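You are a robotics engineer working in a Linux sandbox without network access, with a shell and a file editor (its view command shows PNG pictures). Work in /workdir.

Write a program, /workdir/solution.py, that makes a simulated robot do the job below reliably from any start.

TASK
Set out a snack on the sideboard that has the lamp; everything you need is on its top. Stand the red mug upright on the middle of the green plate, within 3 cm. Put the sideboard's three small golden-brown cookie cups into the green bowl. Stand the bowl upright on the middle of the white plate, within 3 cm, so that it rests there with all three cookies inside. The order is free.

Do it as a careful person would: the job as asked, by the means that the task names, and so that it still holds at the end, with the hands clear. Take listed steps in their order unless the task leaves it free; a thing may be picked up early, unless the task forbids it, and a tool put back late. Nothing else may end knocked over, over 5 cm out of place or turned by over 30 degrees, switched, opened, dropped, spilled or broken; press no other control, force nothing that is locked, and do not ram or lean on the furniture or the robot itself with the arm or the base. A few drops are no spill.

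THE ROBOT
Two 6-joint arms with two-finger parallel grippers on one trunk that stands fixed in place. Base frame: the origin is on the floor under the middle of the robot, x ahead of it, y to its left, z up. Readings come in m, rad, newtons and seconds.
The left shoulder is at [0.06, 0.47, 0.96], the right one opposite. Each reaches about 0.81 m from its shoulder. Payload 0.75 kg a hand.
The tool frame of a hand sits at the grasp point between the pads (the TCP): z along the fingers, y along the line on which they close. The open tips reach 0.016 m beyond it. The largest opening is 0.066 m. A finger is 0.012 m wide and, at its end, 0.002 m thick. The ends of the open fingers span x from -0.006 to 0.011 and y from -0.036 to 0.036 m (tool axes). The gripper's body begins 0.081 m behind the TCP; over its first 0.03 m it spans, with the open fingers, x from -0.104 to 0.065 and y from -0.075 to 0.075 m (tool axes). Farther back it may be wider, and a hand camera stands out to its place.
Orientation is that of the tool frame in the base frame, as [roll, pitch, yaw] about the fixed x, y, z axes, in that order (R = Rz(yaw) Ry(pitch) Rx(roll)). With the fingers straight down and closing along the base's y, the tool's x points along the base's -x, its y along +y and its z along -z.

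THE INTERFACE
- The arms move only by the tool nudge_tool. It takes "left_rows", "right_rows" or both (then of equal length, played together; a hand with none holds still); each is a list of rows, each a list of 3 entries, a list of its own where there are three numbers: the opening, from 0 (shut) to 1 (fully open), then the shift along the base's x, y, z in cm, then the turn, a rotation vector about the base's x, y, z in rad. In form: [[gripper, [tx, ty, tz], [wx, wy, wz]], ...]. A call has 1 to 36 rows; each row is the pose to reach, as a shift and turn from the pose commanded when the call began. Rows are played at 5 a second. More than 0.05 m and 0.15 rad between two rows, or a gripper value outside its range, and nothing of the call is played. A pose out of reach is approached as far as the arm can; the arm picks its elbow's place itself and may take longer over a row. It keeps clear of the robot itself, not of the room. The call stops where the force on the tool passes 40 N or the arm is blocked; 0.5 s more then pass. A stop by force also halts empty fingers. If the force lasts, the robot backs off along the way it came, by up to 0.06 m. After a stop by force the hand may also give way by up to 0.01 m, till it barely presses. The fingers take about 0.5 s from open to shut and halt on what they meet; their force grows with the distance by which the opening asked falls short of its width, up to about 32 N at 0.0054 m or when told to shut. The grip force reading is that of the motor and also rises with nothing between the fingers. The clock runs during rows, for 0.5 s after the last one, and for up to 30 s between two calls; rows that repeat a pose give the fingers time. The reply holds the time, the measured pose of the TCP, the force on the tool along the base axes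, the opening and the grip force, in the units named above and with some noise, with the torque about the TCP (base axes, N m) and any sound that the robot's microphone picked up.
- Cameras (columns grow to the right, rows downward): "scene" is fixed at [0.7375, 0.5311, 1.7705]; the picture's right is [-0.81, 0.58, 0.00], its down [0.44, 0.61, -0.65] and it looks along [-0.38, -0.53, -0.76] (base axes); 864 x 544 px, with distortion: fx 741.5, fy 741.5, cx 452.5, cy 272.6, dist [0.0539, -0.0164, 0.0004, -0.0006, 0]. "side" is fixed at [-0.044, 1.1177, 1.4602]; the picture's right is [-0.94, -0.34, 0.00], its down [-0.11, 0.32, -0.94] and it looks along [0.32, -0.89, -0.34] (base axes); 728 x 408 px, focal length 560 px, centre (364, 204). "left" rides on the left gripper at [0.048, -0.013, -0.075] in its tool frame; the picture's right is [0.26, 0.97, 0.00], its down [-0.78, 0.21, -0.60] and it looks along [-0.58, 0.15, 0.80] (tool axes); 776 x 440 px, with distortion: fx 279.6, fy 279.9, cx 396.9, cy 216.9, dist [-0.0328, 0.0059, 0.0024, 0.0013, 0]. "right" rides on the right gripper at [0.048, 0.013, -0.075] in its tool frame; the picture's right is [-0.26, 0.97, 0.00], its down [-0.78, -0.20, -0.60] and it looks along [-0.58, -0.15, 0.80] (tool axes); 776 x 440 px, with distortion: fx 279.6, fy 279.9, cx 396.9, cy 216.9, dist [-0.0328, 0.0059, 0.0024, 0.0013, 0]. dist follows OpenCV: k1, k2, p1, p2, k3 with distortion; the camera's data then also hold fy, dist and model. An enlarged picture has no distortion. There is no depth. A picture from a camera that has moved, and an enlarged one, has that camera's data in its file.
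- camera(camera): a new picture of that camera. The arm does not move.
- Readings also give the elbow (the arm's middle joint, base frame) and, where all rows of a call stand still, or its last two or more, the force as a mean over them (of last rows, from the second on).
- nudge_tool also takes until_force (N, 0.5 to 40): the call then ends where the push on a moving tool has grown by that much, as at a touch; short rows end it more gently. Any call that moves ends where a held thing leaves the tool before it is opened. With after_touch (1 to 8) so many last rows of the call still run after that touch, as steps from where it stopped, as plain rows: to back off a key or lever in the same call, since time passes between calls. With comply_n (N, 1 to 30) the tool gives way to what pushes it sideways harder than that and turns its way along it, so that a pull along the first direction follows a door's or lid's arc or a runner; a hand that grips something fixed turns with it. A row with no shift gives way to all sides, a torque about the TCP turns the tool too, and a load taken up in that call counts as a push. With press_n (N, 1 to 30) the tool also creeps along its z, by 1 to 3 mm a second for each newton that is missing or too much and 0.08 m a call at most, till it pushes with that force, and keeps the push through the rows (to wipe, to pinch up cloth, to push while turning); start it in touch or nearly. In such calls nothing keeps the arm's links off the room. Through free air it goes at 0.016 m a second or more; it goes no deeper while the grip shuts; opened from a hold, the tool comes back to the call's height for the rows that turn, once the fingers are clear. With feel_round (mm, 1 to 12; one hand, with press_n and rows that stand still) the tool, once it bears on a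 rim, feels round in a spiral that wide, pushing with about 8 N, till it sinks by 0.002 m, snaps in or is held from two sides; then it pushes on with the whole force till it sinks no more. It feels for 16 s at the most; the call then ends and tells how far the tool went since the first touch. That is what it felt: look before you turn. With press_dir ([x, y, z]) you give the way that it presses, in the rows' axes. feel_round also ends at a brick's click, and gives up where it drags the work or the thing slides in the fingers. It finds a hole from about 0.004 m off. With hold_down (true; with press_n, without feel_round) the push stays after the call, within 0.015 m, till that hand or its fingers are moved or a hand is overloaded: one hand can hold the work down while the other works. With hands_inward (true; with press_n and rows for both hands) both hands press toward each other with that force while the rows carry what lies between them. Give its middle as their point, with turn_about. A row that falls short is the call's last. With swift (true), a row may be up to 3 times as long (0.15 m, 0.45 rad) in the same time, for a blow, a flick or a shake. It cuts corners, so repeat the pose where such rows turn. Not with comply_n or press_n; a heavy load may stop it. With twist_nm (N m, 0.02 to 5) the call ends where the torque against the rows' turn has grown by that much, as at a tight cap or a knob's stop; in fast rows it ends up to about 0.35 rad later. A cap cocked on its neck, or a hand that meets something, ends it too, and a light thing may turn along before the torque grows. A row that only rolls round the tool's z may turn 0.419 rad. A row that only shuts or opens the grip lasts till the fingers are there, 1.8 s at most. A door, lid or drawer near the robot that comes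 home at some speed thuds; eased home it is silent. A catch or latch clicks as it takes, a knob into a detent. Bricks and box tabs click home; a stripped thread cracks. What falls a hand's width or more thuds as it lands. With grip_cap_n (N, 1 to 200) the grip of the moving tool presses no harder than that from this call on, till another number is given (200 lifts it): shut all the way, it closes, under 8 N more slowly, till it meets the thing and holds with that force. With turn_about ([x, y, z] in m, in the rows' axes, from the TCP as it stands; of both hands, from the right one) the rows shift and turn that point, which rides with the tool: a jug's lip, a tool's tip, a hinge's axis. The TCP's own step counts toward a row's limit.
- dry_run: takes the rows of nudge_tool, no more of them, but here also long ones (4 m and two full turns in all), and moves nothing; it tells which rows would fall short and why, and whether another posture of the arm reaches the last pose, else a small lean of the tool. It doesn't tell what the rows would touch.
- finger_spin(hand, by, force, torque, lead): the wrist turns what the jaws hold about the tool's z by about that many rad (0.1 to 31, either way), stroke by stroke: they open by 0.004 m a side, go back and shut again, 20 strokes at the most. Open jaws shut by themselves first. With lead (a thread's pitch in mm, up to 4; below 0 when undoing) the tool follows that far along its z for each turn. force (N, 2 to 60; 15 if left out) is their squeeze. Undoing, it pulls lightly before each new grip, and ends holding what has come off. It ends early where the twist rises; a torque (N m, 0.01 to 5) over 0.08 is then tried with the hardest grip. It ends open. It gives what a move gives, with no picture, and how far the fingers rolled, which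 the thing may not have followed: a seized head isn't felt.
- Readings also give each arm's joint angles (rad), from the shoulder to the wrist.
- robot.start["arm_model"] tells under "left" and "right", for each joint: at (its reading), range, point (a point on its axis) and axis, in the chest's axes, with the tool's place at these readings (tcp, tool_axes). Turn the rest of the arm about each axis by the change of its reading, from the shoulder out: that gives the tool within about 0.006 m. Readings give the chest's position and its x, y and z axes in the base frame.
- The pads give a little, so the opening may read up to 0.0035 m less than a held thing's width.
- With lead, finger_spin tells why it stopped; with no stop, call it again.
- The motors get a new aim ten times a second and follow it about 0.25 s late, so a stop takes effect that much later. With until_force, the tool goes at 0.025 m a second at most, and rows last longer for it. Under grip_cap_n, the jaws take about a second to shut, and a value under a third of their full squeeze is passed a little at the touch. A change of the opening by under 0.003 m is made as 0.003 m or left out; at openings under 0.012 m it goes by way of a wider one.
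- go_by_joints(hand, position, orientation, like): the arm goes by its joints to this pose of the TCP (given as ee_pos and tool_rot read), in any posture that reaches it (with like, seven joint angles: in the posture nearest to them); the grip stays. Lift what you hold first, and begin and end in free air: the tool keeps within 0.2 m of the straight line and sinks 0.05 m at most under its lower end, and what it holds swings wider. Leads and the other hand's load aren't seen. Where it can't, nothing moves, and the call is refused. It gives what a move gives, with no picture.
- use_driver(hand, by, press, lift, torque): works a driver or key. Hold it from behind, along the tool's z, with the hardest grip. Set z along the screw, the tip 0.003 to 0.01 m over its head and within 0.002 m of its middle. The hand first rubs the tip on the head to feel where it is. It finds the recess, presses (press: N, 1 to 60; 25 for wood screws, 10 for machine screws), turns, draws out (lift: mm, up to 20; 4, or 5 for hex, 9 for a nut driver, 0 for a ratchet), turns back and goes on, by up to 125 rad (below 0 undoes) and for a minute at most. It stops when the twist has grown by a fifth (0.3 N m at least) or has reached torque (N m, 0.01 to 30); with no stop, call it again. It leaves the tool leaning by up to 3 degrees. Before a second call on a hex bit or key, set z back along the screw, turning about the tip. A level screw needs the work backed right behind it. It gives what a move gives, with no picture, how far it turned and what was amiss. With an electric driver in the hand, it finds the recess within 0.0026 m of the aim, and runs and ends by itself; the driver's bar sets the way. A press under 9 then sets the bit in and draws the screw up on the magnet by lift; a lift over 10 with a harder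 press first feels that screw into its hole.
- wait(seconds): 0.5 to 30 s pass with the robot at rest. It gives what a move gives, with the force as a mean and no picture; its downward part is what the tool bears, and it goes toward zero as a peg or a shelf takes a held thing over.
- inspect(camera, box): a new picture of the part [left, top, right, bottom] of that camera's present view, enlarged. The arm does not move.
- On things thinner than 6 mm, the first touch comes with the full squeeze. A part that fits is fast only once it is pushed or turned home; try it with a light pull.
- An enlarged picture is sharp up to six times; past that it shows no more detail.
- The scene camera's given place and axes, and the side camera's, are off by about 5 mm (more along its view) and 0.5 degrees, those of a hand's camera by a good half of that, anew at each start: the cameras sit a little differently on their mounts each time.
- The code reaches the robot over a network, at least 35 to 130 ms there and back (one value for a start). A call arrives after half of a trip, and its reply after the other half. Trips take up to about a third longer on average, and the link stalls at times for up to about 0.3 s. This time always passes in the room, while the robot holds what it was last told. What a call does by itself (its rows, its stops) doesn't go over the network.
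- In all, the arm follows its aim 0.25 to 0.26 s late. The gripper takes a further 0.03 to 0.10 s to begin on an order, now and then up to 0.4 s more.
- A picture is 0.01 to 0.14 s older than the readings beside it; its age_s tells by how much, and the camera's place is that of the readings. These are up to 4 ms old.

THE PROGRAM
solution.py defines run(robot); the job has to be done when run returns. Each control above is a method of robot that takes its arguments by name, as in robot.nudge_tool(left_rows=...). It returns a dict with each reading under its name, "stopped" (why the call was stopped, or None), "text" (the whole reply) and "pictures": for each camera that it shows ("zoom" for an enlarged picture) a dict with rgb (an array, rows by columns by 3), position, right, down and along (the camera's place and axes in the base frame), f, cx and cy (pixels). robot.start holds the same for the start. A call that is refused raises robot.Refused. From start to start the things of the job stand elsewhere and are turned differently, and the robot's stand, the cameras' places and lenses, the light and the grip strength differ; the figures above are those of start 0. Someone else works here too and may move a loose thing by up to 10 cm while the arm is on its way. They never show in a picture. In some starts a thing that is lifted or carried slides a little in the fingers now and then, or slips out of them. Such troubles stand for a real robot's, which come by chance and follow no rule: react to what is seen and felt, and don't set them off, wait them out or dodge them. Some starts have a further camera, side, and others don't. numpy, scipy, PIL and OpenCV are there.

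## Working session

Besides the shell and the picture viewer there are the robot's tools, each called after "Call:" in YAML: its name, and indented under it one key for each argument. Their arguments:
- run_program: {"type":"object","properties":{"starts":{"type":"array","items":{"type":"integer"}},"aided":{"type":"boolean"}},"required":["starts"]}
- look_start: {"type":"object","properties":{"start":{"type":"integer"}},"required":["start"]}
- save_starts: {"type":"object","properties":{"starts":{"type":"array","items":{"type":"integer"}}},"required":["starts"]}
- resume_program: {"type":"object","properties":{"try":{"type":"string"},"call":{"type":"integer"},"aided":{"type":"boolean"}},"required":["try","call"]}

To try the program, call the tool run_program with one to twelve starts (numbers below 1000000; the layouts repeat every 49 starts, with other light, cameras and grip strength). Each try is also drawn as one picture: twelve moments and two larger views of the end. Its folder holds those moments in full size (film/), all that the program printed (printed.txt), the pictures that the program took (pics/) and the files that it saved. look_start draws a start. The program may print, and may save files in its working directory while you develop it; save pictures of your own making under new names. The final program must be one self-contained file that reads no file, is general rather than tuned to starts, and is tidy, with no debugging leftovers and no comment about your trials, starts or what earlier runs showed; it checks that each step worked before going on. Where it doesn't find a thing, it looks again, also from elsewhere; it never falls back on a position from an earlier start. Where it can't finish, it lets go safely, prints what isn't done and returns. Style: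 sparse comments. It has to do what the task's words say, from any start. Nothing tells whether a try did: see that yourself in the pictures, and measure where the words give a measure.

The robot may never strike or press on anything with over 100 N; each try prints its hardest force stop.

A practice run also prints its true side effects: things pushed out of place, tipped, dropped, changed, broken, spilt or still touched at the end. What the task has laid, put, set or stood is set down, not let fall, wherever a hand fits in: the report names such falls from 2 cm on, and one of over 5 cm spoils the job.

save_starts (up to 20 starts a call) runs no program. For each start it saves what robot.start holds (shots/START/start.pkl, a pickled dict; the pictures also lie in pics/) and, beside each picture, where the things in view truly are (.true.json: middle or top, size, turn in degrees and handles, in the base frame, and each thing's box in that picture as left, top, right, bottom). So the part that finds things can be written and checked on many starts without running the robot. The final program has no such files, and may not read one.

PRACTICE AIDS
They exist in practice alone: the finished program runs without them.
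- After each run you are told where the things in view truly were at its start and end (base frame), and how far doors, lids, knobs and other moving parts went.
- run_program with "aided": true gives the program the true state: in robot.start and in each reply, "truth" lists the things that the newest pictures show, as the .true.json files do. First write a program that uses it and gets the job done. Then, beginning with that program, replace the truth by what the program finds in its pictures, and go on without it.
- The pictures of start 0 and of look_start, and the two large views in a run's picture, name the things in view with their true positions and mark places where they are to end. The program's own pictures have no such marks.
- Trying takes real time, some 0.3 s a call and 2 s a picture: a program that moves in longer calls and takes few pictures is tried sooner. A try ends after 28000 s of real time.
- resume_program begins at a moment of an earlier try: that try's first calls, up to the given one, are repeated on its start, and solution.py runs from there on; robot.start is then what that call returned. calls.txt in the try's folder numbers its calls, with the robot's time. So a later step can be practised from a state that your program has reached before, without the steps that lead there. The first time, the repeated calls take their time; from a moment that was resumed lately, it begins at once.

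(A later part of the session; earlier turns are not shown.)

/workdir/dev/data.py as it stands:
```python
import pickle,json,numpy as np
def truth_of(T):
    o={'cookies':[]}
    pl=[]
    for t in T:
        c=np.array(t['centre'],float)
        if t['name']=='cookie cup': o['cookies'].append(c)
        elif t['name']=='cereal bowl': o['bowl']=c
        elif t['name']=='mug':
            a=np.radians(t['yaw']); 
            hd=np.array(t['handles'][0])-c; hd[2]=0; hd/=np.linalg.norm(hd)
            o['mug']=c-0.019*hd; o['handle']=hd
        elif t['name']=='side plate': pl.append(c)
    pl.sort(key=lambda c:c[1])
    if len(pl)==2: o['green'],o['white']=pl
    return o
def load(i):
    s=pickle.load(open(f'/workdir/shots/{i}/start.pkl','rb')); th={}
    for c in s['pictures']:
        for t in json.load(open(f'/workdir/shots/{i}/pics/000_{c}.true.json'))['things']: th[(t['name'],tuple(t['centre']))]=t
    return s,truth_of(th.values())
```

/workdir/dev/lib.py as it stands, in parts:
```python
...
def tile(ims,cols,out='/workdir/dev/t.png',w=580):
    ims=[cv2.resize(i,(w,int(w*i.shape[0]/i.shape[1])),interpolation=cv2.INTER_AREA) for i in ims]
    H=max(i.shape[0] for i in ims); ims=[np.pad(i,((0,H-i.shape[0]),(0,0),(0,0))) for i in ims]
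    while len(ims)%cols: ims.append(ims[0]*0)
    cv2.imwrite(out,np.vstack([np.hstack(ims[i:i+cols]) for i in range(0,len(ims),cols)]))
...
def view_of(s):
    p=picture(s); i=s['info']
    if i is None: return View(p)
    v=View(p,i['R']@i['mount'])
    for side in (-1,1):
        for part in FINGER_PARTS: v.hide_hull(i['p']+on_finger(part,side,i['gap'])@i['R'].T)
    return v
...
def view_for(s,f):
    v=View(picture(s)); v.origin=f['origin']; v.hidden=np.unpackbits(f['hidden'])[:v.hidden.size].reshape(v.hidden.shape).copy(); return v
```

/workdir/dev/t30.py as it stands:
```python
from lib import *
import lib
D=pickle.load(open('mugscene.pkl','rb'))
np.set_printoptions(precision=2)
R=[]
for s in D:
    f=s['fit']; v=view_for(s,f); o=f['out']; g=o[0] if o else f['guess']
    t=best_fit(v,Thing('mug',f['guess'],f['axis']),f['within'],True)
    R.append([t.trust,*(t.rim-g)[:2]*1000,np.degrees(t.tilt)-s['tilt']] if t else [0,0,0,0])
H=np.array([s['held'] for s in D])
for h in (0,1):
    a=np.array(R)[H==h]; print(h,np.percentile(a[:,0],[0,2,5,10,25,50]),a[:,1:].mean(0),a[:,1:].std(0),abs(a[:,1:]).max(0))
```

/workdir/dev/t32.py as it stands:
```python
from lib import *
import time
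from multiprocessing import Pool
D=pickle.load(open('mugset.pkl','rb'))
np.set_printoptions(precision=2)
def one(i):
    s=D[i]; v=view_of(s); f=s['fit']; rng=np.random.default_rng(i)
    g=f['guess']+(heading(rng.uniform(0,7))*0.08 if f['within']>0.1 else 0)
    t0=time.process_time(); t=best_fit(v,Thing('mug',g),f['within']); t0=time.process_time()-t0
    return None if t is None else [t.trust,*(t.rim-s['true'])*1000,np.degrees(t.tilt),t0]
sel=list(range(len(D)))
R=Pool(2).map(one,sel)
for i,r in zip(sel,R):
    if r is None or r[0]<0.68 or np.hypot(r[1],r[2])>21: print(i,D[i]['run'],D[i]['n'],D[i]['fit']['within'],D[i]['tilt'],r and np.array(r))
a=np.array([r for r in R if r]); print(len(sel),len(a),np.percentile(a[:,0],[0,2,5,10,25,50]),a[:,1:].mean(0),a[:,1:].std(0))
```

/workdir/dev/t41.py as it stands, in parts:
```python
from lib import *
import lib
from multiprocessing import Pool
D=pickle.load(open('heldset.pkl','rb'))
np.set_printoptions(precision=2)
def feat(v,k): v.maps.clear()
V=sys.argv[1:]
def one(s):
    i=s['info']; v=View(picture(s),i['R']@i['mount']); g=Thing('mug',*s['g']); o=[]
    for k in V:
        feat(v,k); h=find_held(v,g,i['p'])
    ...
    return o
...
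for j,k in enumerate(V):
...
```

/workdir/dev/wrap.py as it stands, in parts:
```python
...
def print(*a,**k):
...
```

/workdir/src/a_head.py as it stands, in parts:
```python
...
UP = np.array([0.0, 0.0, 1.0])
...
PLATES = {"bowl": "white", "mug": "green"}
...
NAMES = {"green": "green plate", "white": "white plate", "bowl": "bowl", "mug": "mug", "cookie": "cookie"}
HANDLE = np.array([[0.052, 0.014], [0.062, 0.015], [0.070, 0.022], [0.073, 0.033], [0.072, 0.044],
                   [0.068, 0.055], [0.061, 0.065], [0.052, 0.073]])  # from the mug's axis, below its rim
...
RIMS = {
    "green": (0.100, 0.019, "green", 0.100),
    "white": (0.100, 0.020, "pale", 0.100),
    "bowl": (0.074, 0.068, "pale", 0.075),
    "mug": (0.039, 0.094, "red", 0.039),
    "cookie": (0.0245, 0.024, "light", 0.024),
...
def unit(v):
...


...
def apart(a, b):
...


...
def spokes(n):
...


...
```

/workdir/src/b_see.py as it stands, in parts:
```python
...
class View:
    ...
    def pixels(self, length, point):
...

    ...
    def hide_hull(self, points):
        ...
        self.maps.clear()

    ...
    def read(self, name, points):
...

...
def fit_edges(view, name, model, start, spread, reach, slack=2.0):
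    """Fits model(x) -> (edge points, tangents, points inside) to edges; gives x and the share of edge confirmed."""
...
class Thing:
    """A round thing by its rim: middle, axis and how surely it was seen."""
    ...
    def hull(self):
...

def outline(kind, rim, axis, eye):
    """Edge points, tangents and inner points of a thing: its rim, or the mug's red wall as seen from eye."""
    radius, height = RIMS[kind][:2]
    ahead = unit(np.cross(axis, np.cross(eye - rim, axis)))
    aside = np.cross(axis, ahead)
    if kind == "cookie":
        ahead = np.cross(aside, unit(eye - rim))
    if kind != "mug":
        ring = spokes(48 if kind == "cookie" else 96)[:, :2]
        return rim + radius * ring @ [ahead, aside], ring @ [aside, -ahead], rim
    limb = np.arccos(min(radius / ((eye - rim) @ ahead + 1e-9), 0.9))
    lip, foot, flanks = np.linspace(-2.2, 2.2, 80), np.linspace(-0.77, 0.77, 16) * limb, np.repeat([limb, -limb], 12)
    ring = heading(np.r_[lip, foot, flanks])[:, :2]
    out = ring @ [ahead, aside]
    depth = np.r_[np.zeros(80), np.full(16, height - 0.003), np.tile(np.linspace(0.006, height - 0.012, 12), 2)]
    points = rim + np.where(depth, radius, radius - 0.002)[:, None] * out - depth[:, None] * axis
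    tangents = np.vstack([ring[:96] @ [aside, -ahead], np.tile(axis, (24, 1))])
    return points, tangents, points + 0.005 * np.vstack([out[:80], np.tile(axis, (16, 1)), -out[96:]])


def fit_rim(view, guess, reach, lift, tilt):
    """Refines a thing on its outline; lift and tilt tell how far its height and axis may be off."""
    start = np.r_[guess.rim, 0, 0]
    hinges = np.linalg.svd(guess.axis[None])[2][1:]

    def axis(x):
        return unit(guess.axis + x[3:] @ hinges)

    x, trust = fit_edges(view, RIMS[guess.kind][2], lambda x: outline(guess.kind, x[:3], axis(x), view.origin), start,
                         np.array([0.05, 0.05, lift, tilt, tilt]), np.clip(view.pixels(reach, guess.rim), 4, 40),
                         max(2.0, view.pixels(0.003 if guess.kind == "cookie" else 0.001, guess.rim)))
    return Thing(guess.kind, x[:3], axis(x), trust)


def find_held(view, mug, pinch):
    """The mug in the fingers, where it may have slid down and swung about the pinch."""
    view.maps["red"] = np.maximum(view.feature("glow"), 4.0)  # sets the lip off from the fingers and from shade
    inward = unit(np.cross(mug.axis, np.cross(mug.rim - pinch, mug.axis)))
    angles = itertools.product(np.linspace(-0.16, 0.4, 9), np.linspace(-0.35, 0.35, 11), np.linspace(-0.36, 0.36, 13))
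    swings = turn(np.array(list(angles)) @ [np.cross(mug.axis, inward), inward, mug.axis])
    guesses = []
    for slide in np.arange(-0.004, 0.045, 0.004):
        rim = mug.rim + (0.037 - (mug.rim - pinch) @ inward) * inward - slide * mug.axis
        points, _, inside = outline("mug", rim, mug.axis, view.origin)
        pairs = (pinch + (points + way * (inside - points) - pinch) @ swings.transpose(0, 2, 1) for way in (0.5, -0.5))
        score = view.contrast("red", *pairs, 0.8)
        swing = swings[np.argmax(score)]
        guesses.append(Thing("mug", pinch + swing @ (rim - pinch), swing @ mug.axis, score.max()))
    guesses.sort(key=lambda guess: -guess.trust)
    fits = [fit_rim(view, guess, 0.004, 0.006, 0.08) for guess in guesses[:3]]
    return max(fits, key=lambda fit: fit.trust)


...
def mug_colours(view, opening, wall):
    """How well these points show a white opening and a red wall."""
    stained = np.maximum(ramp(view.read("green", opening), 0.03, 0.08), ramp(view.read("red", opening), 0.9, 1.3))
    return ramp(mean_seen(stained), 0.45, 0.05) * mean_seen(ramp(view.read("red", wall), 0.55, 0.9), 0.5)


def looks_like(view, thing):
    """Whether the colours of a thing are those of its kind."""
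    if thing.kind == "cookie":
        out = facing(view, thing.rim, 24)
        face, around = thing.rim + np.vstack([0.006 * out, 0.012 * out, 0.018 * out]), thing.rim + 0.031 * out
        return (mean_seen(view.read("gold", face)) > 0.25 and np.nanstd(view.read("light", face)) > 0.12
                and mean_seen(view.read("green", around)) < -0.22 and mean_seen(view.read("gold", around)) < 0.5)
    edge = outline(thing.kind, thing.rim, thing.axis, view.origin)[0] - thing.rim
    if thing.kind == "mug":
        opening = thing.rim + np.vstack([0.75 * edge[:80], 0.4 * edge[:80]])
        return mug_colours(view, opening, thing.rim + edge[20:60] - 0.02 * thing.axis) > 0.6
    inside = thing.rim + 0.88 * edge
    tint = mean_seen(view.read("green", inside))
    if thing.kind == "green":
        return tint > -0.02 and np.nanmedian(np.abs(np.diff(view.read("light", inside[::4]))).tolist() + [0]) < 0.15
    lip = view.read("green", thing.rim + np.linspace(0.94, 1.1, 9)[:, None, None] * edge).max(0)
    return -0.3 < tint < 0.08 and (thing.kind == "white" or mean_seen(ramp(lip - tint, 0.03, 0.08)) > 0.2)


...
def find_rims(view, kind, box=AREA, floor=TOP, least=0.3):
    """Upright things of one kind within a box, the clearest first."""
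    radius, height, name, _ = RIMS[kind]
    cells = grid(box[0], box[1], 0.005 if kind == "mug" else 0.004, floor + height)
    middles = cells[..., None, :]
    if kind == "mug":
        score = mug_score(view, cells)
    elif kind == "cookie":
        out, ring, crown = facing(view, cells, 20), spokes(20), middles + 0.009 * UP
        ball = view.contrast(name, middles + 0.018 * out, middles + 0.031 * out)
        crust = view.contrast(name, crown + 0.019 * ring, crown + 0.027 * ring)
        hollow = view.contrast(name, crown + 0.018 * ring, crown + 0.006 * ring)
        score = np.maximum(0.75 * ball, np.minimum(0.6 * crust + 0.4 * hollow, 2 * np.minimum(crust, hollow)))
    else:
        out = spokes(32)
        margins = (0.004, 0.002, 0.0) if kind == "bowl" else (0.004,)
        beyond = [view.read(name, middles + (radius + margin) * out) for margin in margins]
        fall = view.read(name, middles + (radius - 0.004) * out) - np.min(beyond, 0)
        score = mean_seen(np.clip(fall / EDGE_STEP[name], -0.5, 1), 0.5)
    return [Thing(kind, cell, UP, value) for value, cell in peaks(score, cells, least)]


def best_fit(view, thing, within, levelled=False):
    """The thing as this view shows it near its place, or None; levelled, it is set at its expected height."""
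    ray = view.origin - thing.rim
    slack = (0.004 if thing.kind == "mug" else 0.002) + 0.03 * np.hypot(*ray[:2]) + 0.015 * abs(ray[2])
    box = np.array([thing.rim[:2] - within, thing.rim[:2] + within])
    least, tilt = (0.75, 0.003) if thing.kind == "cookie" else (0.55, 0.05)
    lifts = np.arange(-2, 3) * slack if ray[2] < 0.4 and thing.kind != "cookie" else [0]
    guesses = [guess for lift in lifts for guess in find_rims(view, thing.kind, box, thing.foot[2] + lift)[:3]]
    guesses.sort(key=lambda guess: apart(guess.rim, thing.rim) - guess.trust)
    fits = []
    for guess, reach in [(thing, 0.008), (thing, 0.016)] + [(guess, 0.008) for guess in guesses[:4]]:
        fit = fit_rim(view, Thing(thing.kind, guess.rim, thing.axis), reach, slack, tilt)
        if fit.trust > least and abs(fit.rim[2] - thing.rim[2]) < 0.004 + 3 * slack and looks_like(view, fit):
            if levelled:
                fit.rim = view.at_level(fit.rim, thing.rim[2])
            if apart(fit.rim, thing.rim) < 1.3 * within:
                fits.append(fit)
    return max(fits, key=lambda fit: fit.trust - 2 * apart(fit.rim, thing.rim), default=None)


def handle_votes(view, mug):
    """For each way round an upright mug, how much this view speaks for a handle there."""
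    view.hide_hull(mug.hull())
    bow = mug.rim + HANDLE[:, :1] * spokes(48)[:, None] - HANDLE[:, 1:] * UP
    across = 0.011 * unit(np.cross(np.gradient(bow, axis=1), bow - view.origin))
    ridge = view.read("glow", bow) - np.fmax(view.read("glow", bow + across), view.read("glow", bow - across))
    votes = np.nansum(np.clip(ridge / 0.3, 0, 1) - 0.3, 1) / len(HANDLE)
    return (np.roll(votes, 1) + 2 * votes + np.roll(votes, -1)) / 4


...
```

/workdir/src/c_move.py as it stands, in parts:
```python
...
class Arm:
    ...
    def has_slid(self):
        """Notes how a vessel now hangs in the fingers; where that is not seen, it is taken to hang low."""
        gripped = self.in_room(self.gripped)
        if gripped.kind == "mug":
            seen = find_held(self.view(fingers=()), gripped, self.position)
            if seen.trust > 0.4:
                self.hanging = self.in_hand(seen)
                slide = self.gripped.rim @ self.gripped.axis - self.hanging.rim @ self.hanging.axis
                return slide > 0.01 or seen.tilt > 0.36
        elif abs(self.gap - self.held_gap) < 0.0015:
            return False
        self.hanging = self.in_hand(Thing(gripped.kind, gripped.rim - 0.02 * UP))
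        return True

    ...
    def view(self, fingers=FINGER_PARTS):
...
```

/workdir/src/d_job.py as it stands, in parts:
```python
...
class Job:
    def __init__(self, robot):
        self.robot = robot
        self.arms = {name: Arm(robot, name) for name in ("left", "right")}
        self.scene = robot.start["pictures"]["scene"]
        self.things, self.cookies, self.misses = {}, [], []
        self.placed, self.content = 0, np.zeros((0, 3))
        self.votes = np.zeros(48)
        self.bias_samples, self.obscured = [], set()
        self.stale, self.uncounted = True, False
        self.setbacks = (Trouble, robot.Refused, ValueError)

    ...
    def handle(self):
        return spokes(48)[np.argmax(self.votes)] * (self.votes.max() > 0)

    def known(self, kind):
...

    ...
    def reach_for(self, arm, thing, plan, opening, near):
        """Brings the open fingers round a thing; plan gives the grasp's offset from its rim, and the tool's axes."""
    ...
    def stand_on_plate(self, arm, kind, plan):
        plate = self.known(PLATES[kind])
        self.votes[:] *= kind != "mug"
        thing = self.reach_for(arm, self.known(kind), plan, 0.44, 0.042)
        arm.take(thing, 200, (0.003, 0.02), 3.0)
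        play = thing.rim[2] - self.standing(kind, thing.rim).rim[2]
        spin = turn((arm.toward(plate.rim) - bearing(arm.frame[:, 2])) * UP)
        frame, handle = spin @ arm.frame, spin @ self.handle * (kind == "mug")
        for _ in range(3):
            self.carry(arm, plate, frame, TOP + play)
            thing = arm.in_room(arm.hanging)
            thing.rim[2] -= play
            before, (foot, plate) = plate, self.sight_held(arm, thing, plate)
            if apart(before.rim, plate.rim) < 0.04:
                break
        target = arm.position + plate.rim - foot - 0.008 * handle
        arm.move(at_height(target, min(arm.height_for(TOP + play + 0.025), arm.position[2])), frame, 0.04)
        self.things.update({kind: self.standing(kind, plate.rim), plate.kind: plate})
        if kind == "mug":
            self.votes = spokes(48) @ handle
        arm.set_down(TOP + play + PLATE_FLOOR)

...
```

```bash
cd /workdir; sed -i 's/radius - 0.002)/radius - 0.001)/' src/b_see.py; grep -n "radius - 0.001)" src/b_see.py; cd dev; OMP_NUM_THREADS=1 python3 t41.py cur; cat > t42.py <<'E'
from lib import *
D=pickle.load(open('mugscene.pkl','rb'))
for s in D:
    if not s['held']: continue
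    f=s['fit']; v=view_for(s,f); o=f['out']
    t=best_fit(v,Thing('mug',f['guess'],f['axis']),f['within'],True)
    if t and t.trust>0.8: continue
    t=fit_rim(v,Thing('mug',o[0],o[1]),0.008,0.03,0.05); P=outline('mug',t.rim,t.axis,v.origin)[0]
    seen=np.isfinite(v.read('red',P)); edge=P-t.rim
    print(s['run'],s['n'],round(t.trust,2),seen[:80].sum(),seen[80:96].sum(),seen[96:].sum(),looks_like(v,t),np.isfinite(v.read('red',t.rim + edge[20:60] - 0.02 * t.axis)).mean())
E
python3 t42.py
cat > t43.py <<'E'
from lib import *
D=pickle.load(open('mugset.pkl','rb'))
def hv(view,mug,mode):
    bow = mug.rim + HANDLE[:, :1] * spokes(48)[:, None] - HANDLE[:, 1:] * UP
    across = 0.011 * unit(np.cross(np.gradient(bow, axis=1), bow - view.origin))
    def ridge(n,s): return s*view.read(n, bow) - np.fmax(s*view.read(n, bow + across), s*view.read(n, bow - across))
    r=ridge('glow',1)
    if mode==1: r=np.maximum(r,ridge('red',-1)*(view.read('red',bow)>0.5))
    if mode==2: r=np.maximum(r,ridge('light',1)*(view.read('red',bow)>0.5))
    votes = np.nansum(np.clip(r / 0.3, 0, 1) - 0.3, 1) / len(HANDLE)
    return (np.roll(votes, 1) + 2 * votes + np.roll(votes, -1)) / 4
R=[]
for s in D:
    o=s['fit']['out']
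    if o is None or s['tilt']>3: continue
    v=view_of(s); m=Thing('mug',o[0],o[1]); v.hide_hull(m.hull()); row=[]
    for mode in range(3):
        x=hv(v,m,mode); row+=[x.max(),np.degrees(np.arccos(np.clip(spokes(48)[x.argmax()]@s['handle'],-1,1)))]
    R.append(row+['start79' in s['run']])
R=np.array(R)
for mode in range(3):
    for ov in (0,1):
        a=R[R[:,-1]==ov]; v,e=a[:,2*mode],a[:,2*mode+1]
        print(mode,ov,len(a),'right',(e<30).sum(),'v right',np.percentile(v[e<30],[0,5,25,50])*100,'v wrong',np.sort(v[e>=30])[::-1][:10]*100)
E
python3 t43.py
```

```text
201:    points = rim + np.where(depth, radius, radius - 0.001)[:, None] * out - depth[:, None] * axis
cur norm 110 trust [0.55 0.67 0.8 ] tilt [-4. -4. -0.  2.  3.] slide [-4. -2.  0.  4.  9.] drop [-4. -3.  0.  2. 10.]
cur slid 5 trust [0.78 0.78 0.81] tilt [-3. -3. -2.  3.  4.] slide [17. 19. 28. 31. 31.] drop [-10.  -9.  -2.   0.   0.]
cur over 14 trust [0.41 0.44 0.67] tilt [-4. -4. -2.  9. 14.] slide [ 5.  5.  6. 12. 12.] drop [ 1.  1.  2. 12. 13.]
013_start13 127 0.36 9 8 9 True 0.45
014_start38 131 0.95 28 16 12 False 0.2
014_start38 157 0.98 21 16 12 False 0.1
018_start78 140 0.88 27 10 12 False 0.2
0 0 354 right 281 v right [ 0.   0.  18.5 32.5] v wrong [20.9 19.6 15.8 15.8 15.5 14.5 14.1 13.8 13.7 13.6]
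0 1 19 right 5 v right [0. 0. 0. 0.] v wrong [13.1 12.3 12.2 11.9 10.7  9.2  8.   7.5  6.2  6.1]
1 0 354 right 259 v right [ 0.  10.5 27.  40.4] v wrong [20.9 20.5 19.6 18.5 18.  17.9 17.4 17.  16.9 15.9]
1 1 19 right 10 v right [ 0.   6.5 15.5 20.8] v wrong [17.9 13.1 12.2 12.1 10.7 10.6  7.1  6.1  0.6]
2 0 354 right 268 v right [ 0.   8.3 25.4 40.2] v wrong [22.6 20.9 19.6 18.8 18.  17.  16.4 16.2 15.5 15.2]
2 1 19 right 10 v right [ 8.7 12.5 23.7 29.6] v wrong [22.6 14.4 13.1 12.2 12.  10.7  5.3  0.6  0.3]
```

```bash
cd /workdir; python3 - <<'E'
def sub(s,a,b):
    assert s.count(a)==1,(s.count(a),a); return s.replace(a,b)
p='src/b_see.py'; s=open(p).read()
s=sub(s,"def outline(kind, rim, axis, eye):","def outline(kind, rim, axis, eye, lip=MUG_LIP[1]):")
s=sub(s,"lip, foot, flanks = np.linspace(-2.2","top, foot, flanks = np.linspace(-2.2")
s=sub(s,"np.r_[lip, foot, flanks]","np.r_[top, foot, flanks]")
s=sub(s,"np.where(depth, radius, radius - 0.001)","np.where(depth, radius, lip)")
s=sub(s,"def fit_rim(view, guess, reach, lift, tilt):","def fit_rim(view, guess, reach, lift, tilt, lip=MUG_LIP[1]):")
s=sub(s,'''    x, trust = fit_edges(view, RIMS[guess.kind][2], lambda x: outline(guess.kind, x[:3], axis(x), view.origin), start,
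                         np.array([0.05, 0.05, lift, tilt, tilt]), np.clip(view.pixels(reach, guess.rim), 4, 40),
''','''    x, trust = fit_edges(view, RIMS[guess.kind][2], lambda x: outline(guess.kind, x[:3], axis(x), view.origin, lip),
                         start, np.array([0.05, 0.05, lift, tilt, tilt]), np.clip(view.pixels(reach, guess.rim), 4, 40),
''')
s=sub(s,'outline("mug", rim, mug.axis, view.origin)','outline("mug", rim, mug.axis, view.origin, MUG_LIP[0])')
s=sub(s,"0.004, 0.006, 0.08)","0.004, 0.006, 0.08, MUG_LIP[0])")
s=sub(s,'''        return mug_colours(view, opening, thing.rim + edge[20:60] - 0.02 * thing.axis) > 0.6
''','''        wall = thing.rim + edge[20:60] - np.tile([0.02, 0.06], 20)[:, None] * thing.axis
        return mug_colours(view, opening, wall) > 0.6
''')
s=sub(s,'0.55, 0.9), 0.5)','0.55, 0.9), 0.35)')
s=sub(s,'''    least, tilt = (0.75, 0.003) if thing.kind == "cookie" else (0.55, 0.05)
''','''    least, tilt = {"cookie": (0.75, 0.003), "mug": (0.5, 0.05)}.get(thing.kind, (0.55, 0.05))
''')
s=sub(s,'''    ridge = view.read("glow", bow) - np.fmax(view.read("glow", bow + across), view.read("glow", bow - across))
    votes = np.nansum(np.clip(ridge / 0.3, 0, 1) - 0.3, 1) / len(HANDLE)
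''','''    glow, light = (view.read(name, bow) - np.fmax(view.read(name, bow + across), view.read(name, bow - across))
                   for name in ("glow", "light"))
    ridge = np.maximum(glow, light * (view.read("red", bow) > 0.5))
    votes = np.nansum(np.clip(ridge / 0.3, 0, 1) - 0.4, 1) / len(HANDLE)
''')
open(p,'w').write(s)
p='src/a_head.py'; s=open(p).read()
s=sub(s,"HANDLE = np","MUG_LIP = 0.0367, 0.038  # inner and outer radius of the pink band round its opening\nHANDLE = np")
open(p,'w').write(s)
p='src/c_move.py'; s=open(p).read()
s=sub(s,'''                slide = self.gripped.rim @ self.gripped.axis - self.hanging.rim @ self.hanging.axis
                return slide > 0.01 or seen.tilt > 0.36
''','''                return self.hanging.rim @ self.hanging.axis < 0.004 or seen.tilt > 0.36
''')
open(p,'w').write(s)
p='src/d_job.py'; s=open(p).read()
s=sub(s,"(self.votes.max() > 0)","(self.votes.max() > 0.12)")
s=sub(s,'''        self.bias_samples, self.obscured = [], set()
''','''        self.bias_samples, self.obscured, self.leads = [], set(), {}
''')
s=sub(s,'''        plate = self.known(PLATES[kind])
        self.votes[:] *= kind != "mug"
        thing = self.reach_for(arm, self.known(kind), plan, 0.44, 0.042)
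''','''        thing, plate = self.known(kind), self.known(PLATES[kind])
        miss = thing.rim + 0.008 * self.handle * (kind == "mug") - plate.rim
        lead = self.leads[kind] - 0.6 * miss if kind in self.leads and apart(miss, 0) < 0.06 else np.zeros(3)
        self.votes[:] *= kind != "mug"
        thing = self.reach_for(arm, thing, plan, 0.44, 0.042)
''')
s=sub(s,"plate.rim - foot - 0.008 * handle\n","plate.rim - foot - 0.008 * handle + lead\n")
s=sub(s,'''        if kind == "mug":
            self.votes = spokes(48) @ handle
''','''        self.leads[kind] = lead
        if kind == "mug":
            self.votes = spokes(48) @ handle
''')
open(p,'w').write(s)
E
awk 'length>120 {print FILENAME": "FNR}' src/*.py; ./build.sh dev; cd dev; OMP_NUM_THREADS=1 python3 t41.py cur; OMP_NUM_THREADS=1 python3 t32.py; python3 t30.py; python3 t37.py
```

```text
1213 solution.py
cur norm 110 trust [0.7  0.73 0.8 ] tilt [-3. -2.  1.  3.  4.] slide [-5. -3. -1.  2.  4.] drop [-5. -4. -1.  0.  1.]
cur slid 5 trust [0.74 0.75 0.79] tilt [-3. -3. -2.  3.  4.] slide [16. 18. 28. 30. 30.] drop [-11. -10.  -4.  -1.  -0.]
cur over 14 trust [0.46 0.53 0.69] tilt [-3. -2. -0.  5.  8.] slide [ 1.  3.  5. 13. 13.] drop [-2. -1.  0. 13. 15.]
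184 014_start38 122 0.02 0 [  0.54   4.89 -10.68  -2.68   1.72   0.68]
185 014_start38 124 0.02 0 [ 0.66  6.37 -9.36 -5.15  3.5   0.85]
321 018_start70 175 0.02 11 [  0.94  18.92 -10.89 -14.92   7.48   0.58]
323 018_start70 186 0.02 11 [  0.91  18.49 -10.72 -15.18   7.58   0.64]
325 018_start70 197 0.11 11 None
328 018_start70 218 0.02 11 [  0.89  17.73 -11.93 -16.85   7.47   0.35]
372 019_start79 138 0.11 0 [ 0.74 23.1  11.95 -7.78  7.69  0.9 ]
373 019_start79 140 0.02 0 [  0.72  19.27  15.51 -11.65   6.47   0.65]
386 019_start79 249 0.02 0 [0.68 6.48 8.08 2.11 6.09 0.71]
390 019_start79 280 0.02 0 [0.6  6.   8.7  3.9  6.15 0.63]
392 019_start79 327 0.11 0 None
393 391 [0.54 0.71 0.75 0.77 0.81 0.87] [ 2.84 -1.17 -1.29  2.8   0.61] [4.76 5.29 4.31 1.96 0.17]
0 [0.88 0.9  0.91 0.92 0.94 0.96] [0.12 0.02 0.87] [0.29 0.89 0.42] [1.52 6.02 1.66]
1 [0.   0.83 0.89 0.92 0.95 0.96] [ 0.57 -0.84 -0.22] [0.55 1.29 0.88] [2.15 4.55 2.7 ]
1 [(0.74, 0), (0.52, 205), (0.51, 186)] [0.85, 0.55, None]
2 [(1.0, 11), (0.63, 455), (0.59, 486)] [0.82, 0.52, None]
3 [(0.92, 2), (0.67, 44), (0.55, 384)] [0.86, None, 0.57]
4 [(0.96, 12), (0.66, 616), (0.63, 498)] [0.88, 0.57, 0.58]
8 [(0.83, 5), (0.81, 424), (0.7, 638)] [0.93, 0.51, 0.6]
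10 [(1.0, 6), (0.6, 399), (0.49, 25)] [0.87, 0.53, 0.87]
12 [(0.81, 9), (0.71, 465), (0.55, 634)] [0.82, 0.6, 0.6]
13 [(0.93, 18), (0.74, 435), (0.63, 161)] [0.87, 0.59, None]
15 [(0.87, 4), (0.67, 466), (0.49, 487)] [0.77, None, 0.52]
16 [(0.92, 11), (0.71, 481), (0.63, 114)] [0.91, 0.53, None]
17 [(0.79, 9), (0.66, 495), (0.57, 119)] [0.88, 0.56, None]
18 [(0.8, 6), (0.7, 498), (0.65, 461)] [0.97, 0.52, 0.53]
19 [(1.0, 31), (0.63, 413), (0.62, 56)] [0.91, 0.56, 0.91]
20 [(0.85, 7), (0.7, 460), (0.7, 459)] [0.94, 0.58, 0.53]
21 [(0.75, 16), (0.59, 304), (0.42, 385)] [0.87, None, 0.53]
22 [(0.95, 11), (0.84, 433), (0.65, 431)] [0.86, 0.62, 0.62]
25 [(0.95, 6), (0.78, 117), (0.72, 491)] [0.82, 0.54, 0.53]
26 [(0.82, 13), (0.78, 478), (0.6, 479)] [0.92, 0.53, 0.54]
27 [(0.88, 8), (0.68, 508), (0.56, 140)] [0.91, 0.54, None]
28 [(0.93, 10), (0.49, 355), (0.54, 271)] [0.97, 0.52, None]
29 [(0.98, 11), (0.85, 111), (0.6, 218)] [0.77, 0.53, 0.51]
31 [(0.86, 7), (0.66, 490), (0.57, 118)] [0.96, 0.53, None]
32 [(0.85, 3), (0.63, 466), (0.6, 673)] [0.85, 0.52, 0.64]
33 [(0.78, 12), (0.49, 418), (0.52, 220)] [0.82, 0.51, None]
35 [(0.78, 12), (0.65, 524), (0.53, 152)] [0.84, 0.52, None]
37 [(0.93, 3), (0.64, 259), (0.7, 63)] [0.84, 0.54, 0.62]
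```

```bash
cd /workdir/runs; for s in 76 70; do awk '/look mug/{f=1} f' 019_start$s/log.txt | grep -v " fit " | cut -c1-150 | head -64; echo; done; for s in 66 63 15; do grep "tracked" 019_start$s/log.txt | cut -c1-130; done
```

```text
  116 look mug[296 -160 991] tr0.77 tl0 e[4 -10 -3]/0 mt0.91 handle[-0 -100] v0.29
   117 159s r mv[258 -149 1016] e[0 1 1] F[-0 3 7] g29.0
  118 look mug[297 -159 989] tr0.86 tl0 e[5 -9 -5]/0 mt0.91 handle[13 -99] v0.67
   119 162s r mv[269 -135 975] e[-1 -1 -4] F[0 2 8] g29.0
  120 grip (0, 200) g6.9 f31.0 at[269 -136 971]
      ~121 mug [296 -161 949] tilt 4 d10
   121 164s r mv[269 -136 984] e[2 3 8] F[1 1 -5] g5.3
  122 tracked mug[303 -153 992] tr0.74 tl2 e[8 -11 -4]/4 drop 18 bottom -4 slide 17 rock [-3 2 -3]
   123 167s r mv[271 -133 988] e[0 0 5] F[4 6 5] g5.3
  126 lower [955 7] True at[270 -129 989]
  127 grip (0.42,) g27.6 f0.0 at[271 -131 986]
   128 172s r mv[259 -149 1042] e[0 2 4] F[1 0 -11] g27.6
Looking again: the mug slid in the fingers.
   129 175s r mv[267 -313 1090] e[-1 -1 3] F[1 2 -8] g27.6
134 SURVEY bias[2 12] bowl[561 68 974] tr1.00 tl1 e[0 3 -1]/1 | mug[292 -133 994] tr0.92 tl1 e[-4 4 0]/0 | green[549 -134 919] tr1.00 tl0 e[-1 1 0]/0 
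   135 181s r mv[244 -137 1058] e[-0 -1 -4] F[-5 -12 -5] g27.6
  136 look mug[299 -147 991] tr0.82 tl0 e[4 -10 -3]/0 mt0.91 handle[13 -99] v0.18
   137 183s r mv[261 -137 1016] e[-0 -1 -2] F[0 2 8] g27.6
  138 look mug[302 -146 988] tr0.85 tl0 e[7 -9 -6]/0 mt0.91 handle[13 -99] v0.54
   139 186s r mv[273 -122 975] e[1 -2 -2] F[-1 2 7] g27.6
  140 grip (0, 200) g6.9 f30.8 at[274 -123 972]
      ~141 mug [297 -151 966] tilt 4 d19
   141 188s r mv[274 -123 986] e[3 5 7] F[0 1 -13] g6.9
  142 tracked mug[305 -142 1009] tr0.71 tl0 e[7 -9 -4]/4 drop -0 bottom 14 slide -0 rock [0 1 -0]
      ~143 mug [325 -157 960] tilt 2 d29
   143 190s r mv[306 -121 986] e[-0 -1 1] F[-9 -14 -9] g6.9
  144 tracked mug[333 -146 1003] tr0.62 tl0 e[6 -8 -4]/2 drop -0 bottom 9 slide -0 rock [-0 -0 -0]
      ~145 mug [355 -157 958] tilt 2 d30
   145 193s r mv[338 -118 986] e[1 -1 -1] F[-10 -13 -8] g6.9
  146 tracked mug[366 -145 1000] tr0.65 tl1 e[6 -7 -5]/2 drop 0 bottom 5 slide 1 rock [-1 -1 -1]
      ~147 mug [386 -154 979] tilt 2 d37
   147 195s r mv[370 -116 1006] e[1 0 0] F[-12 -13 -9] g6.9
  148 tracked mug[396 -143 1022] tr0.70 tl1 e[6 -7 -4]/2 drop -0 bottom 28 slide 0 rock [-0 -1 -0]
      ~149 mug [415 -153 978] tilt 2 d29
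   149 197s r mv[402 -113 1005] e[1 -0 -0] F[-13 -14 -9] g6.9
  150 tracked mug[426 -141 1021] tr0.70 tl1 e[5 -7 -4]/2 drop -0 bottom 27 slide -0 rock [-0 -1 -0]
      ~151 mug [447 -154 977] tilt 2 d31
   151 199s r mv[434 -111 1004] e[2 -2 -0] F[-16 -13 -9] g6.9
  152 tracked mug[459 -142 1020] tr0.74 tl1 e[6 -6 -4]/2 drop 0 bottom 25 slide 0 rock [-1 -1 -1]
      ~153 mug [476 -149 977] tilt 2 d29
   153 201s r mv[466 -108 1005] e[-0 0 -1] F[-17 -14 -9] g6.9
  154 tracked mug[488 -137 1020] tr0.76 tl1 e[6 -6 -4]/2 drop -0 bottom 26 slide 0 rock [0 -1 -0]
      ~155 mug [511 -148 971] tilt 7 d36
   155 203s r mv[498 -106 1001] e[2 -1 -1] F[-18 -15 -11] g6.2
  156 tracked mug[520 -139 1015] tr0.78 tl5 e[2 -10 -3]/7 drop 1 bottom 19 slide 1 rock [5 4 -3]
      ~157 mug [542 -146 965] tilt 7 d31
   157 205s r mv[531 -103 995] e[2 -2 -1] F[-23 -17 -11] g6.2
  158 tracked mug[552 -137 1008] tr0.77 tl4 e[3 -9 -4]/7 drop 2 bottom 12 slide 1 rock [5 4 -3]
  held guess foot[557 -132 920] used foot[554 -129 919] plate[552 -140 919]
   160 207s r mv[533 -109 994] e[1 -0 -3] F[23 19 1] g6.2
   161 208s r mv[534 -109 986] e[-1 -1 -1] F[25 20 2] g6.2
  164 lower [962 7] True at[532 -111 984]
      ~165 mug [548 -147 954] tilt 0 d6
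  165 grip (0.42,) g28.1 f0.1 at[532 -111 984]
   166 215s r mv[515 -122 1040] e[1 -0 8] F[-1 -2 -9] g28.1
  handle [-26 -97 0]
   167 219s r mv[267 -313 1090] e[-1 -3 8] F[11 7 7] g28.1
172 SURVEY bias[6 5] bowl[565 61 974] tr1.00 tl1 e[4 -4 -1]/1 | mug[556 -134 1000] tr0.93 tl1 e[2 -5 -1]/0 | green[552 -141 919] tr0.99 tl0 e[2 -6 0]/
END 172 calls 219s real 394

  118 look mug[430 -78 985] tr0.74 tl0 e[7 -14 -9]/0 mt0.73 handle[-0 -100] v0.53
   119 173s r mv[385 -73 1003] e[2 -1 -4] F[-0 1 6] g29.1
  120 look mug[430 -76 988] tr0.76 tl0 e[7 -12 -6]/0 mt0.73 handle[-0 -100] v1.10
   121 176s r mv[385 -71 1006] e[-1 1 2] F[-0 -0 -11] g29.1
  122 look mug[431 -77 985] tr0.78 tl0 e[8 -12 -9]/0 mt0.73 handle[-0 -100] v1.59
   123 179s r mv[404 -51 973] e[0 -1 8] F[-8 -9 6] g29.1
   124 180s r mv[404 -51 973] e[3 3 3] F[-6 -10 5] g29.1
  125 grip (0, 200) g9.6 f33.3 at[408 -48 976]
      ~126 mug [429 -69 967] tilt 13 d25
   126 183s r mv[408 -48 998] e[-2 5 2] F[1 -1 -13] g6.0
  127 tracked mug[430 -70 1008] tr0.81 tl10 e[4 -20 -6]/13 drop 1 bottom 9 slide 0 rock [8 12 -6]
      ~128 mug [460 -77 984] tilt 12 d36
   128 185s r mv[437 -47 1014] e[-0 -3 3] F[-14 -15 -8] g6.0
  129 tracked mug[460 -77 1026] tr0.82 tl10 e[2 -19 -5]/12 drop 0 bottom 27 slide 0 rock [10 12 -5]
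      ~130 mug [490 -76 978] tilt 12 d31
   130 187s r mv[467 -47 1014] e[1 -0 -3] F[-15 -16 -8] g6.0
  131 tracked mug[490 -75 1020] tr0.79 tl10 e[1 -18 -5]/12 drop 0 bottom 21 slide 0 rock [10 11 -5]
      ~132 mug [516 -78 980] tilt 12 d26
   132 189s r mv[496 -46 1014] e[1 -1 -0] F[-16 -16 -9] g6.0
  133 tracked mug[517 -76 1022] tr0.76 tl9 e[0 -17 -6]/12 drop 1 bottom 23 slide 0 rock [10 10 -5]
      ~134 mug [546 -78 981] tilt 12 d29
   134 191s r mv[525 -45 1014] e[2 -1 1] F[-19 -16 -9] g6.0
  135 tracked mug[547 -76 1022] tr0.79 tl10 e[1 -17 -6]/12 drop 0 bottom 24 slide 0 rock [12 10 -5]
      ~136 mug [571 -78 974] tilt 12 d26
   136 193s r mv[554 -45 1009] e[-1 -1 -1] F[-20 -18 -8] g6.0
  137 tracked mug[573 -76 1016] tr0.80 tl10 e[0 -17 -5]/12 drop 1 bottom 17 slide 1 rock [11 9 -5]
      ~138 mug [603 -81 968] tilt 13 d32
   138 195s r mv[583 -44 1001] e[3 -3 1] F[-23 -18 -8] g6.0
  139 tracked mug[605 -79 1010] tr0.81 tl10 e[0 -17 -5]/13 drop 0 bottom 11 slide 0 rock [12 10 -6]
  held guess foot[618 -68 926] used foot[612 -49 926] plate[599 -78 919]
      ~141 mug [595 -102 970] tilt 12 d23
   141 198s r mv[575 -68 1002] e[3 1 0] F[25 21 1] g6.0
      ~142 mug [594 -103 959] tilt 12 d11
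   142 199s r mv[578 -68 995] e[-1 -2 -3] F[17 15 1] g6.0
  145 lower [966 7] True at[578 -69 989]
      ~146 mug [610 -96 963] tilt 14 d17
   146 203s r mv[589 -60 984] e[3 -2 12] F[-24 -17 -8] g6.0
  150 lower [966 5] True at[595 -62 990]
      ~151 mug [616 -83 956] tilt 7 d11
  151 grip (0.42,) g28.1 f0.3 at[595 -61 988]
   152 209s r mv[565 -83 1034] e[3 3 3] F[22 17 3] g27.8
  handle [-26 -97 0]
   153 214s r mv[267 -313 1090] e[-3 -2 10] F[11 7 7] g27.8
158 SURVEY bias[7 7] bowl[610 126 974] tr1.00 tl1 e[1 5 -1]/1 | mug[610 -61 1000] tr1.00 tl0 e[-0 3 -1]/0 | green[599 -78 919] tr1.00 tl0 e[-1 7 0]/0 
END 158 calls 214s real 371

  152 tracked mug[315 -156 1012] tr0.71 tl1 e[2 -7 -4]/3 drop -1 bottom 18 slide -1 rock [1 1 -1]
  154 tracked mug[342 -162 1004] tr0.68 tl1 e[3 -6 -5]/2 drop 0 bottom 10 slide 1 rock [-0 -1 -0]
  156 tracked mug[374 -159 1004] tr0.68 tl1 e[4 -5 -4]/1 drop 0 bottom 9 slide 0 rock [-1 -1 -0]
  158 tracked mug[403 -156 1024] tr0.71 tl1 e[3 -4 -4]/2 drop -1 bottom 30 slide -0 rock [0 -1 -0]
  160 tracked mug[431 -151 1024] tr0.77 tl1 e[2 -4 -4]/2 drop -1 bottom 30 slide -0 rock [1 -0 -0]
  162 tracked mug[464 -149 1023] tr0.76 tl1 e[4 -5 -3]/2 drop -1 bottom 28 slide -0 rock [1 -1 0]
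  164 tracked mug[494 -147 1023] tr0.81 tl1 e[4 -5 -3]/2 drop -1 bottom 28 slide 0 rock [1 -1 -0]
  166 tracked mug[524 -146 1019] tr0.81 tl1 e[4 -4 -4]/2 drop -0 bottom 24 slide 0 rock [2 -1 -0]
  168 tracked mug[555 -140 1011] tr0.83 tl1 e[4 -4 -3]/2 drop -0 bottom 16 slide 1 rock [2 -1 -0]
  155 tracked mug[397 -22 1038] tr0.82 tl4 e[-4 2 6]/2 drop -0 bottom 42 slide -0 rock [4 4 -2]
  157 tracked mug[426 -28 1037] tr0.82 tl4 e[-4 2 6]/2 drop -0 bottom 41 slide -0 rock [3 4 -2]
  159 tracked mug[458 -28 1033] tr0.77 tl4 e[-3 2 5]/2 drop 1 bottom 37 slide 0 rock [3 4 -2]
  161 tracked mug[490 -31 1035] tr0.76 tl4 e[-3 1 6]/2 drop -0 bottom 39 slide -1 rock [4 5 -3]
  163 tracked mug[522 -31 1032] tr0.79 tl4 e[-3 0 7]/2 drop 1 bottom 35 slide 0 rock [4 5 -3]
  165 tracked mug[553 -32 1022] tr0.78 tl5 e[-2 0 6]/2 drop 1 bottom 26 slide 0 rock [5 5 -3]
  132 tracked mug[332 -94 1016] tr0.75 tl4 e[-3 -2 -1]/2 drop -1 bottom 20 slide -1 rock [1 5 -3]
  134 tracked mug[360 -103 1008] tr0.76 tl2 e[-1 -1 -1]/1 drop 0 bottom 13 slide -0 rock [1 3 -2]
  136 tracked mug[396 -108 1028] tr0.75 tl2 e[-2 -0 -0]/1 drop -0 bottom 32 slide -1 rock [1 3 -2]
  138 tracked mug[422 -115 1026] tr0.76 tl2 e[-2 0 -1]/1 drop -1 bottom 31 slide -1 rock [1 3 -2]
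  140 tracked mug[456 -117 1027] tr0.78 tl2 e[-2 1 -1]/2 drop -1 bottom 32 slide -2 rock [2 3 -2]
  142 tracked mug[487 -123 1026] tr0.82 tl3 e[-1 -0 -0]/2 drop -1 bottom 30 slide -1 rock [3 3 -2]
  144 tracked mug[516 -127 1021] tr0.82 tl6 e[-2 -2 -0]/4 drop -0 bottom 24 slide -0 rock [6 5 -3]
  146 tracked mug[550 -134 1019] tr0.86 tl6 e[-3 -2 1]/4 drop -1 bottom 22 slide -1 rock [7 4 -3]
  174 tracked mug[569 -111 1025] tr0.81 tl5 e[0 -3 0]/3 drop 1 bottom 29 slide 0 rock [4 6 -4]
  176 tracked mug[546 -133 1019] tr0.83 tl2 e[1 -1 0]/1 drop 1 bottom 24 slide -0 rock [1 3 -2]
```

```bash
cd /workdir/runs; awk '/146 tracked/{f=1} f' 019_start15/log.txt | cut -c1-150 | head -56; awk '/165 tracked/{f=1} f' 019_start63/log.txt | cut -c1-150 | head -18
```

```text
  146 tracked mug[550 -134 1019] tr0.86 tl6 e[-3 -2 1]/4 drop -1 bottom 22 slide -1 rock [7 4 -3]
  147 fit mug[550 -134 1019] -> mug[545 -129 1019] tr0.95 tl5 e[-8 3 -0]/4
  147 fit green[546 -130 919] -> green[546 -130 919] tr1.00 tl1 e[-4 5 0]/0
  held guess foot[558 -129 925] used foot[551 -126 925] plate[546 -130 919]
   148 200s r mv[529 -98 1003] e[0 1 1] F[-1 -2 0] g5.8
      ~149 mug [546 -144 965] tilt 4 d6
   149 201s r mv[529 -97 995] e[0 2 3] F[10 8 2] g5.8
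      ~151 mug [545 -144 955] tilt 4 d7
  153 lower [969 7] True at[528 -95 988]
      ~154 mug [557 -138 963] tilt 6 d15
   154 206s r mv[535 -90 984] e[4 -1 12] F[-24 -17 -11] g5.8
  158 lower [969 5] True at[542 -88 988]
  159 grip (0.42,) g27.5 f0.5 at[542 -89 984]
   160 212s r mv[524 -102 1039] e[2 4 0] F[1 1 -8] g27.5
  handle [-50 -87 0]
   161 217s r mv[267 -313 1090] e[-4 -2 9] F[9 8 6] g27.5
  163 fit bowl[555 73 974] -> bowl[555 72 974] tr1.00 tl1 e[-5 6 -1]/1
  164 fit mug[560 -105 1000] -> mug[560 -108 1000] tr0.94 tl2 e[-4 5 -1]/0
  165 fit green[548 -132 919] -> green[546 -131 919] tr1.00 tl1 e[-4 4 0]/0
  166 fit white[556 76 920] -> white[555 76 920] tr0.97 tl2 e[-5 6 0]/1
166 SURVEY bias[-5 2] bowl[555 72 974] tr1.00 tl1 e[-5 6 -1]/1 | mug[560 -108 1000] tr0.94 tl2 e[-4 5 -1]/0 | green[546 -131 919] tr1.00 tl1 e[-4 4 0]
   167 224s r mv[514 -96 1065] e[0 1 -8] F[-14 -13 -6] g27.5
  168 look mug[563 -111 1002] tr0.91 tl0 e[-0 2 1]/0 mt0.86 handle[-13 -99] v0.20
   169 226s r mv[531 -88 1027] e[1 -3 3] F[-21 -16 -8] g27.5
  170 look mug[564 -113 1002] tr0.92 tl0 e[1 0 1]/0 mt0.86 handle[-0 -100] v0.35
   171 229s r mv[545 -81 988] e[1 -1 2] F[4 4 7] g27.5
  172 grip (0, 200) g6.5 f33.4 at[546 -82 989]
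      ~173 mug [569 -127 977] tilt 3 d24
   173 231s r mv[546 -82 1009] e[4 3 5] F[-1 0 -12] g6.5
  174 tracked mug[569 -111 1025] tr0.81 tl5 e[0 -3 0]/3 drop 1 bottom 29 slide 0 rock [4 6 -4]
      ~175 mug [545 -151 972] tilt 1 d34
   175 233s r mv[529 -99 1006] e[-1 -2 1] F[24 19 2] g6.5
  176 tracked mug[546 -133 1019] tr0.83 tl2 e[1 -1 0]/1 drop 1 bottom 24 slide -0 rock [1 3 -2]
  177 fit mug[546 -133 1017] -> mug[541 -128 1017] tr0.98 tl1 e[-3 4 -2]/1
  177 fit green[546 -131 919] -> green[547 -130 919] tr1.00 tl1 e[-3 5 0]/0
  held guess foot[548 -130 923] used foot[542 -127 924] plate[547 -130 919]
      ~178 mug [551 -146 975] tilt 1 d9
   178 236s r mv[533 -96 1007] e[0 -1 4] F[-22 -16 -11] g6.5
      ~179 mug [549 -146 963] tilt 0 d12
   179 237s r mv[533 -97 999] e[-1 0 -1] F[4 4 4] g6.5
      ~180 mug [548 -147 956] tilt 0 d7
  183 lower [973 7] True at[533 -96 989]
  184 grip (0.42,) g27.5 f0.0 at[534 -97 989]
   185 244s r mv[514 -111 1044] e[2 -2 -12] F[-1 -1 -10] g27.5
  handle [-0 -100 0]
   186 248s r mv[267 -313 1090] e[-3 -3 5] F[9 8 7] g27.5
  188 fit bowl[555 72 974] -> bowl[556 72 974] tr1.00 tl1 e[-4 6 -1]/1
  189 fit mug[550 -120 1000] -> mug[548 -123 1000] tr0.94 tl1 e[-3 4 -1]/0
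  190 fit green[548 -132 919] -> green[547 -131 919] tr1.00 tl1 e[-3 4 0]/0
  191 fit white[556 72 920] -> white[556 76 920] tr0.99 tl2 e[-4 6 0]/1
191 SURVEY bias[-4 1] bowl[556 72 974] tr1.00 tl1 e[-4 6 -1]/1 | mug[548 -123 1000] tr0.94 tl1 e[-3 4 -1]/0 | green[547 -131 919] tr1.00 tl1 e[-3 4 0]
END 191 calls 248s real 437
  165 tracked mug[553 -32 1022] tr0.78 tl5 e[-2 0 6]/2 drop 1 bottom 26 slide 0 rock [5 5 -3]
  166 fit mug[553 -32 1015] -> mug[558 -28 1015] tr0.93 tl4 e[1 4 -1]/2
  166 fit green[554 -30 919] -> green[553 -30 919] tr1.00 tl1 e[3 5 0]/0
  held guess foot[559 -26 922] used foot[561 -23 921] plate[553 -30 919]
      ~167 mug [546 -49 965] tilt 2 d7
   167 223s r mv[527 -1 1010] e[1 2 -4] F[24 22 0] g8.6
   168 224s r mv[528 1 1002] e[-1 -1 -1] F[25 26 1] g8.6
  172 lower [978 7] True at[526 -0 996]
  173 grip (0.42,) g27.6 f0.0 at[527 -1 996]
   174 230s r mv[501 -24 1045] e[-1 3 1] F[19 18 4] g27.6
  handle [-26 -97 0]
   175 236s r mv[320 -470 1090] e[-2 -2 11] F[5 2 -3] g27.6
  177 fit bowl[563 169 974] -> bowl[563 169 974] tr0.99 tl1 e[4 7 -1]/1
  178 fit mug[555 -20 1000] -> mug[555 -25 1000] tr0.96 tl1 e[4 5 -1]/0
  179 fit green[552 -32 919] -> green[554 -30 919] tr1.00 tl1 e[4 5 0]/0
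  180 fit white[564 176 920] -> white[563 176 920] tr1.00 tl1 e[3 6 0]/1
180 SURVEY bias[8 -5] bowl[563 169 974] tr0.99 tl1 e[4 7 -1]/1 | mug[555 -25 1000] tr0.96 tl1 e[4 5 -1]/0 | green[554 -30 919] tr1.00 tl1 e[4 5 0]/0 |
END 180 calls 236s real 372
```

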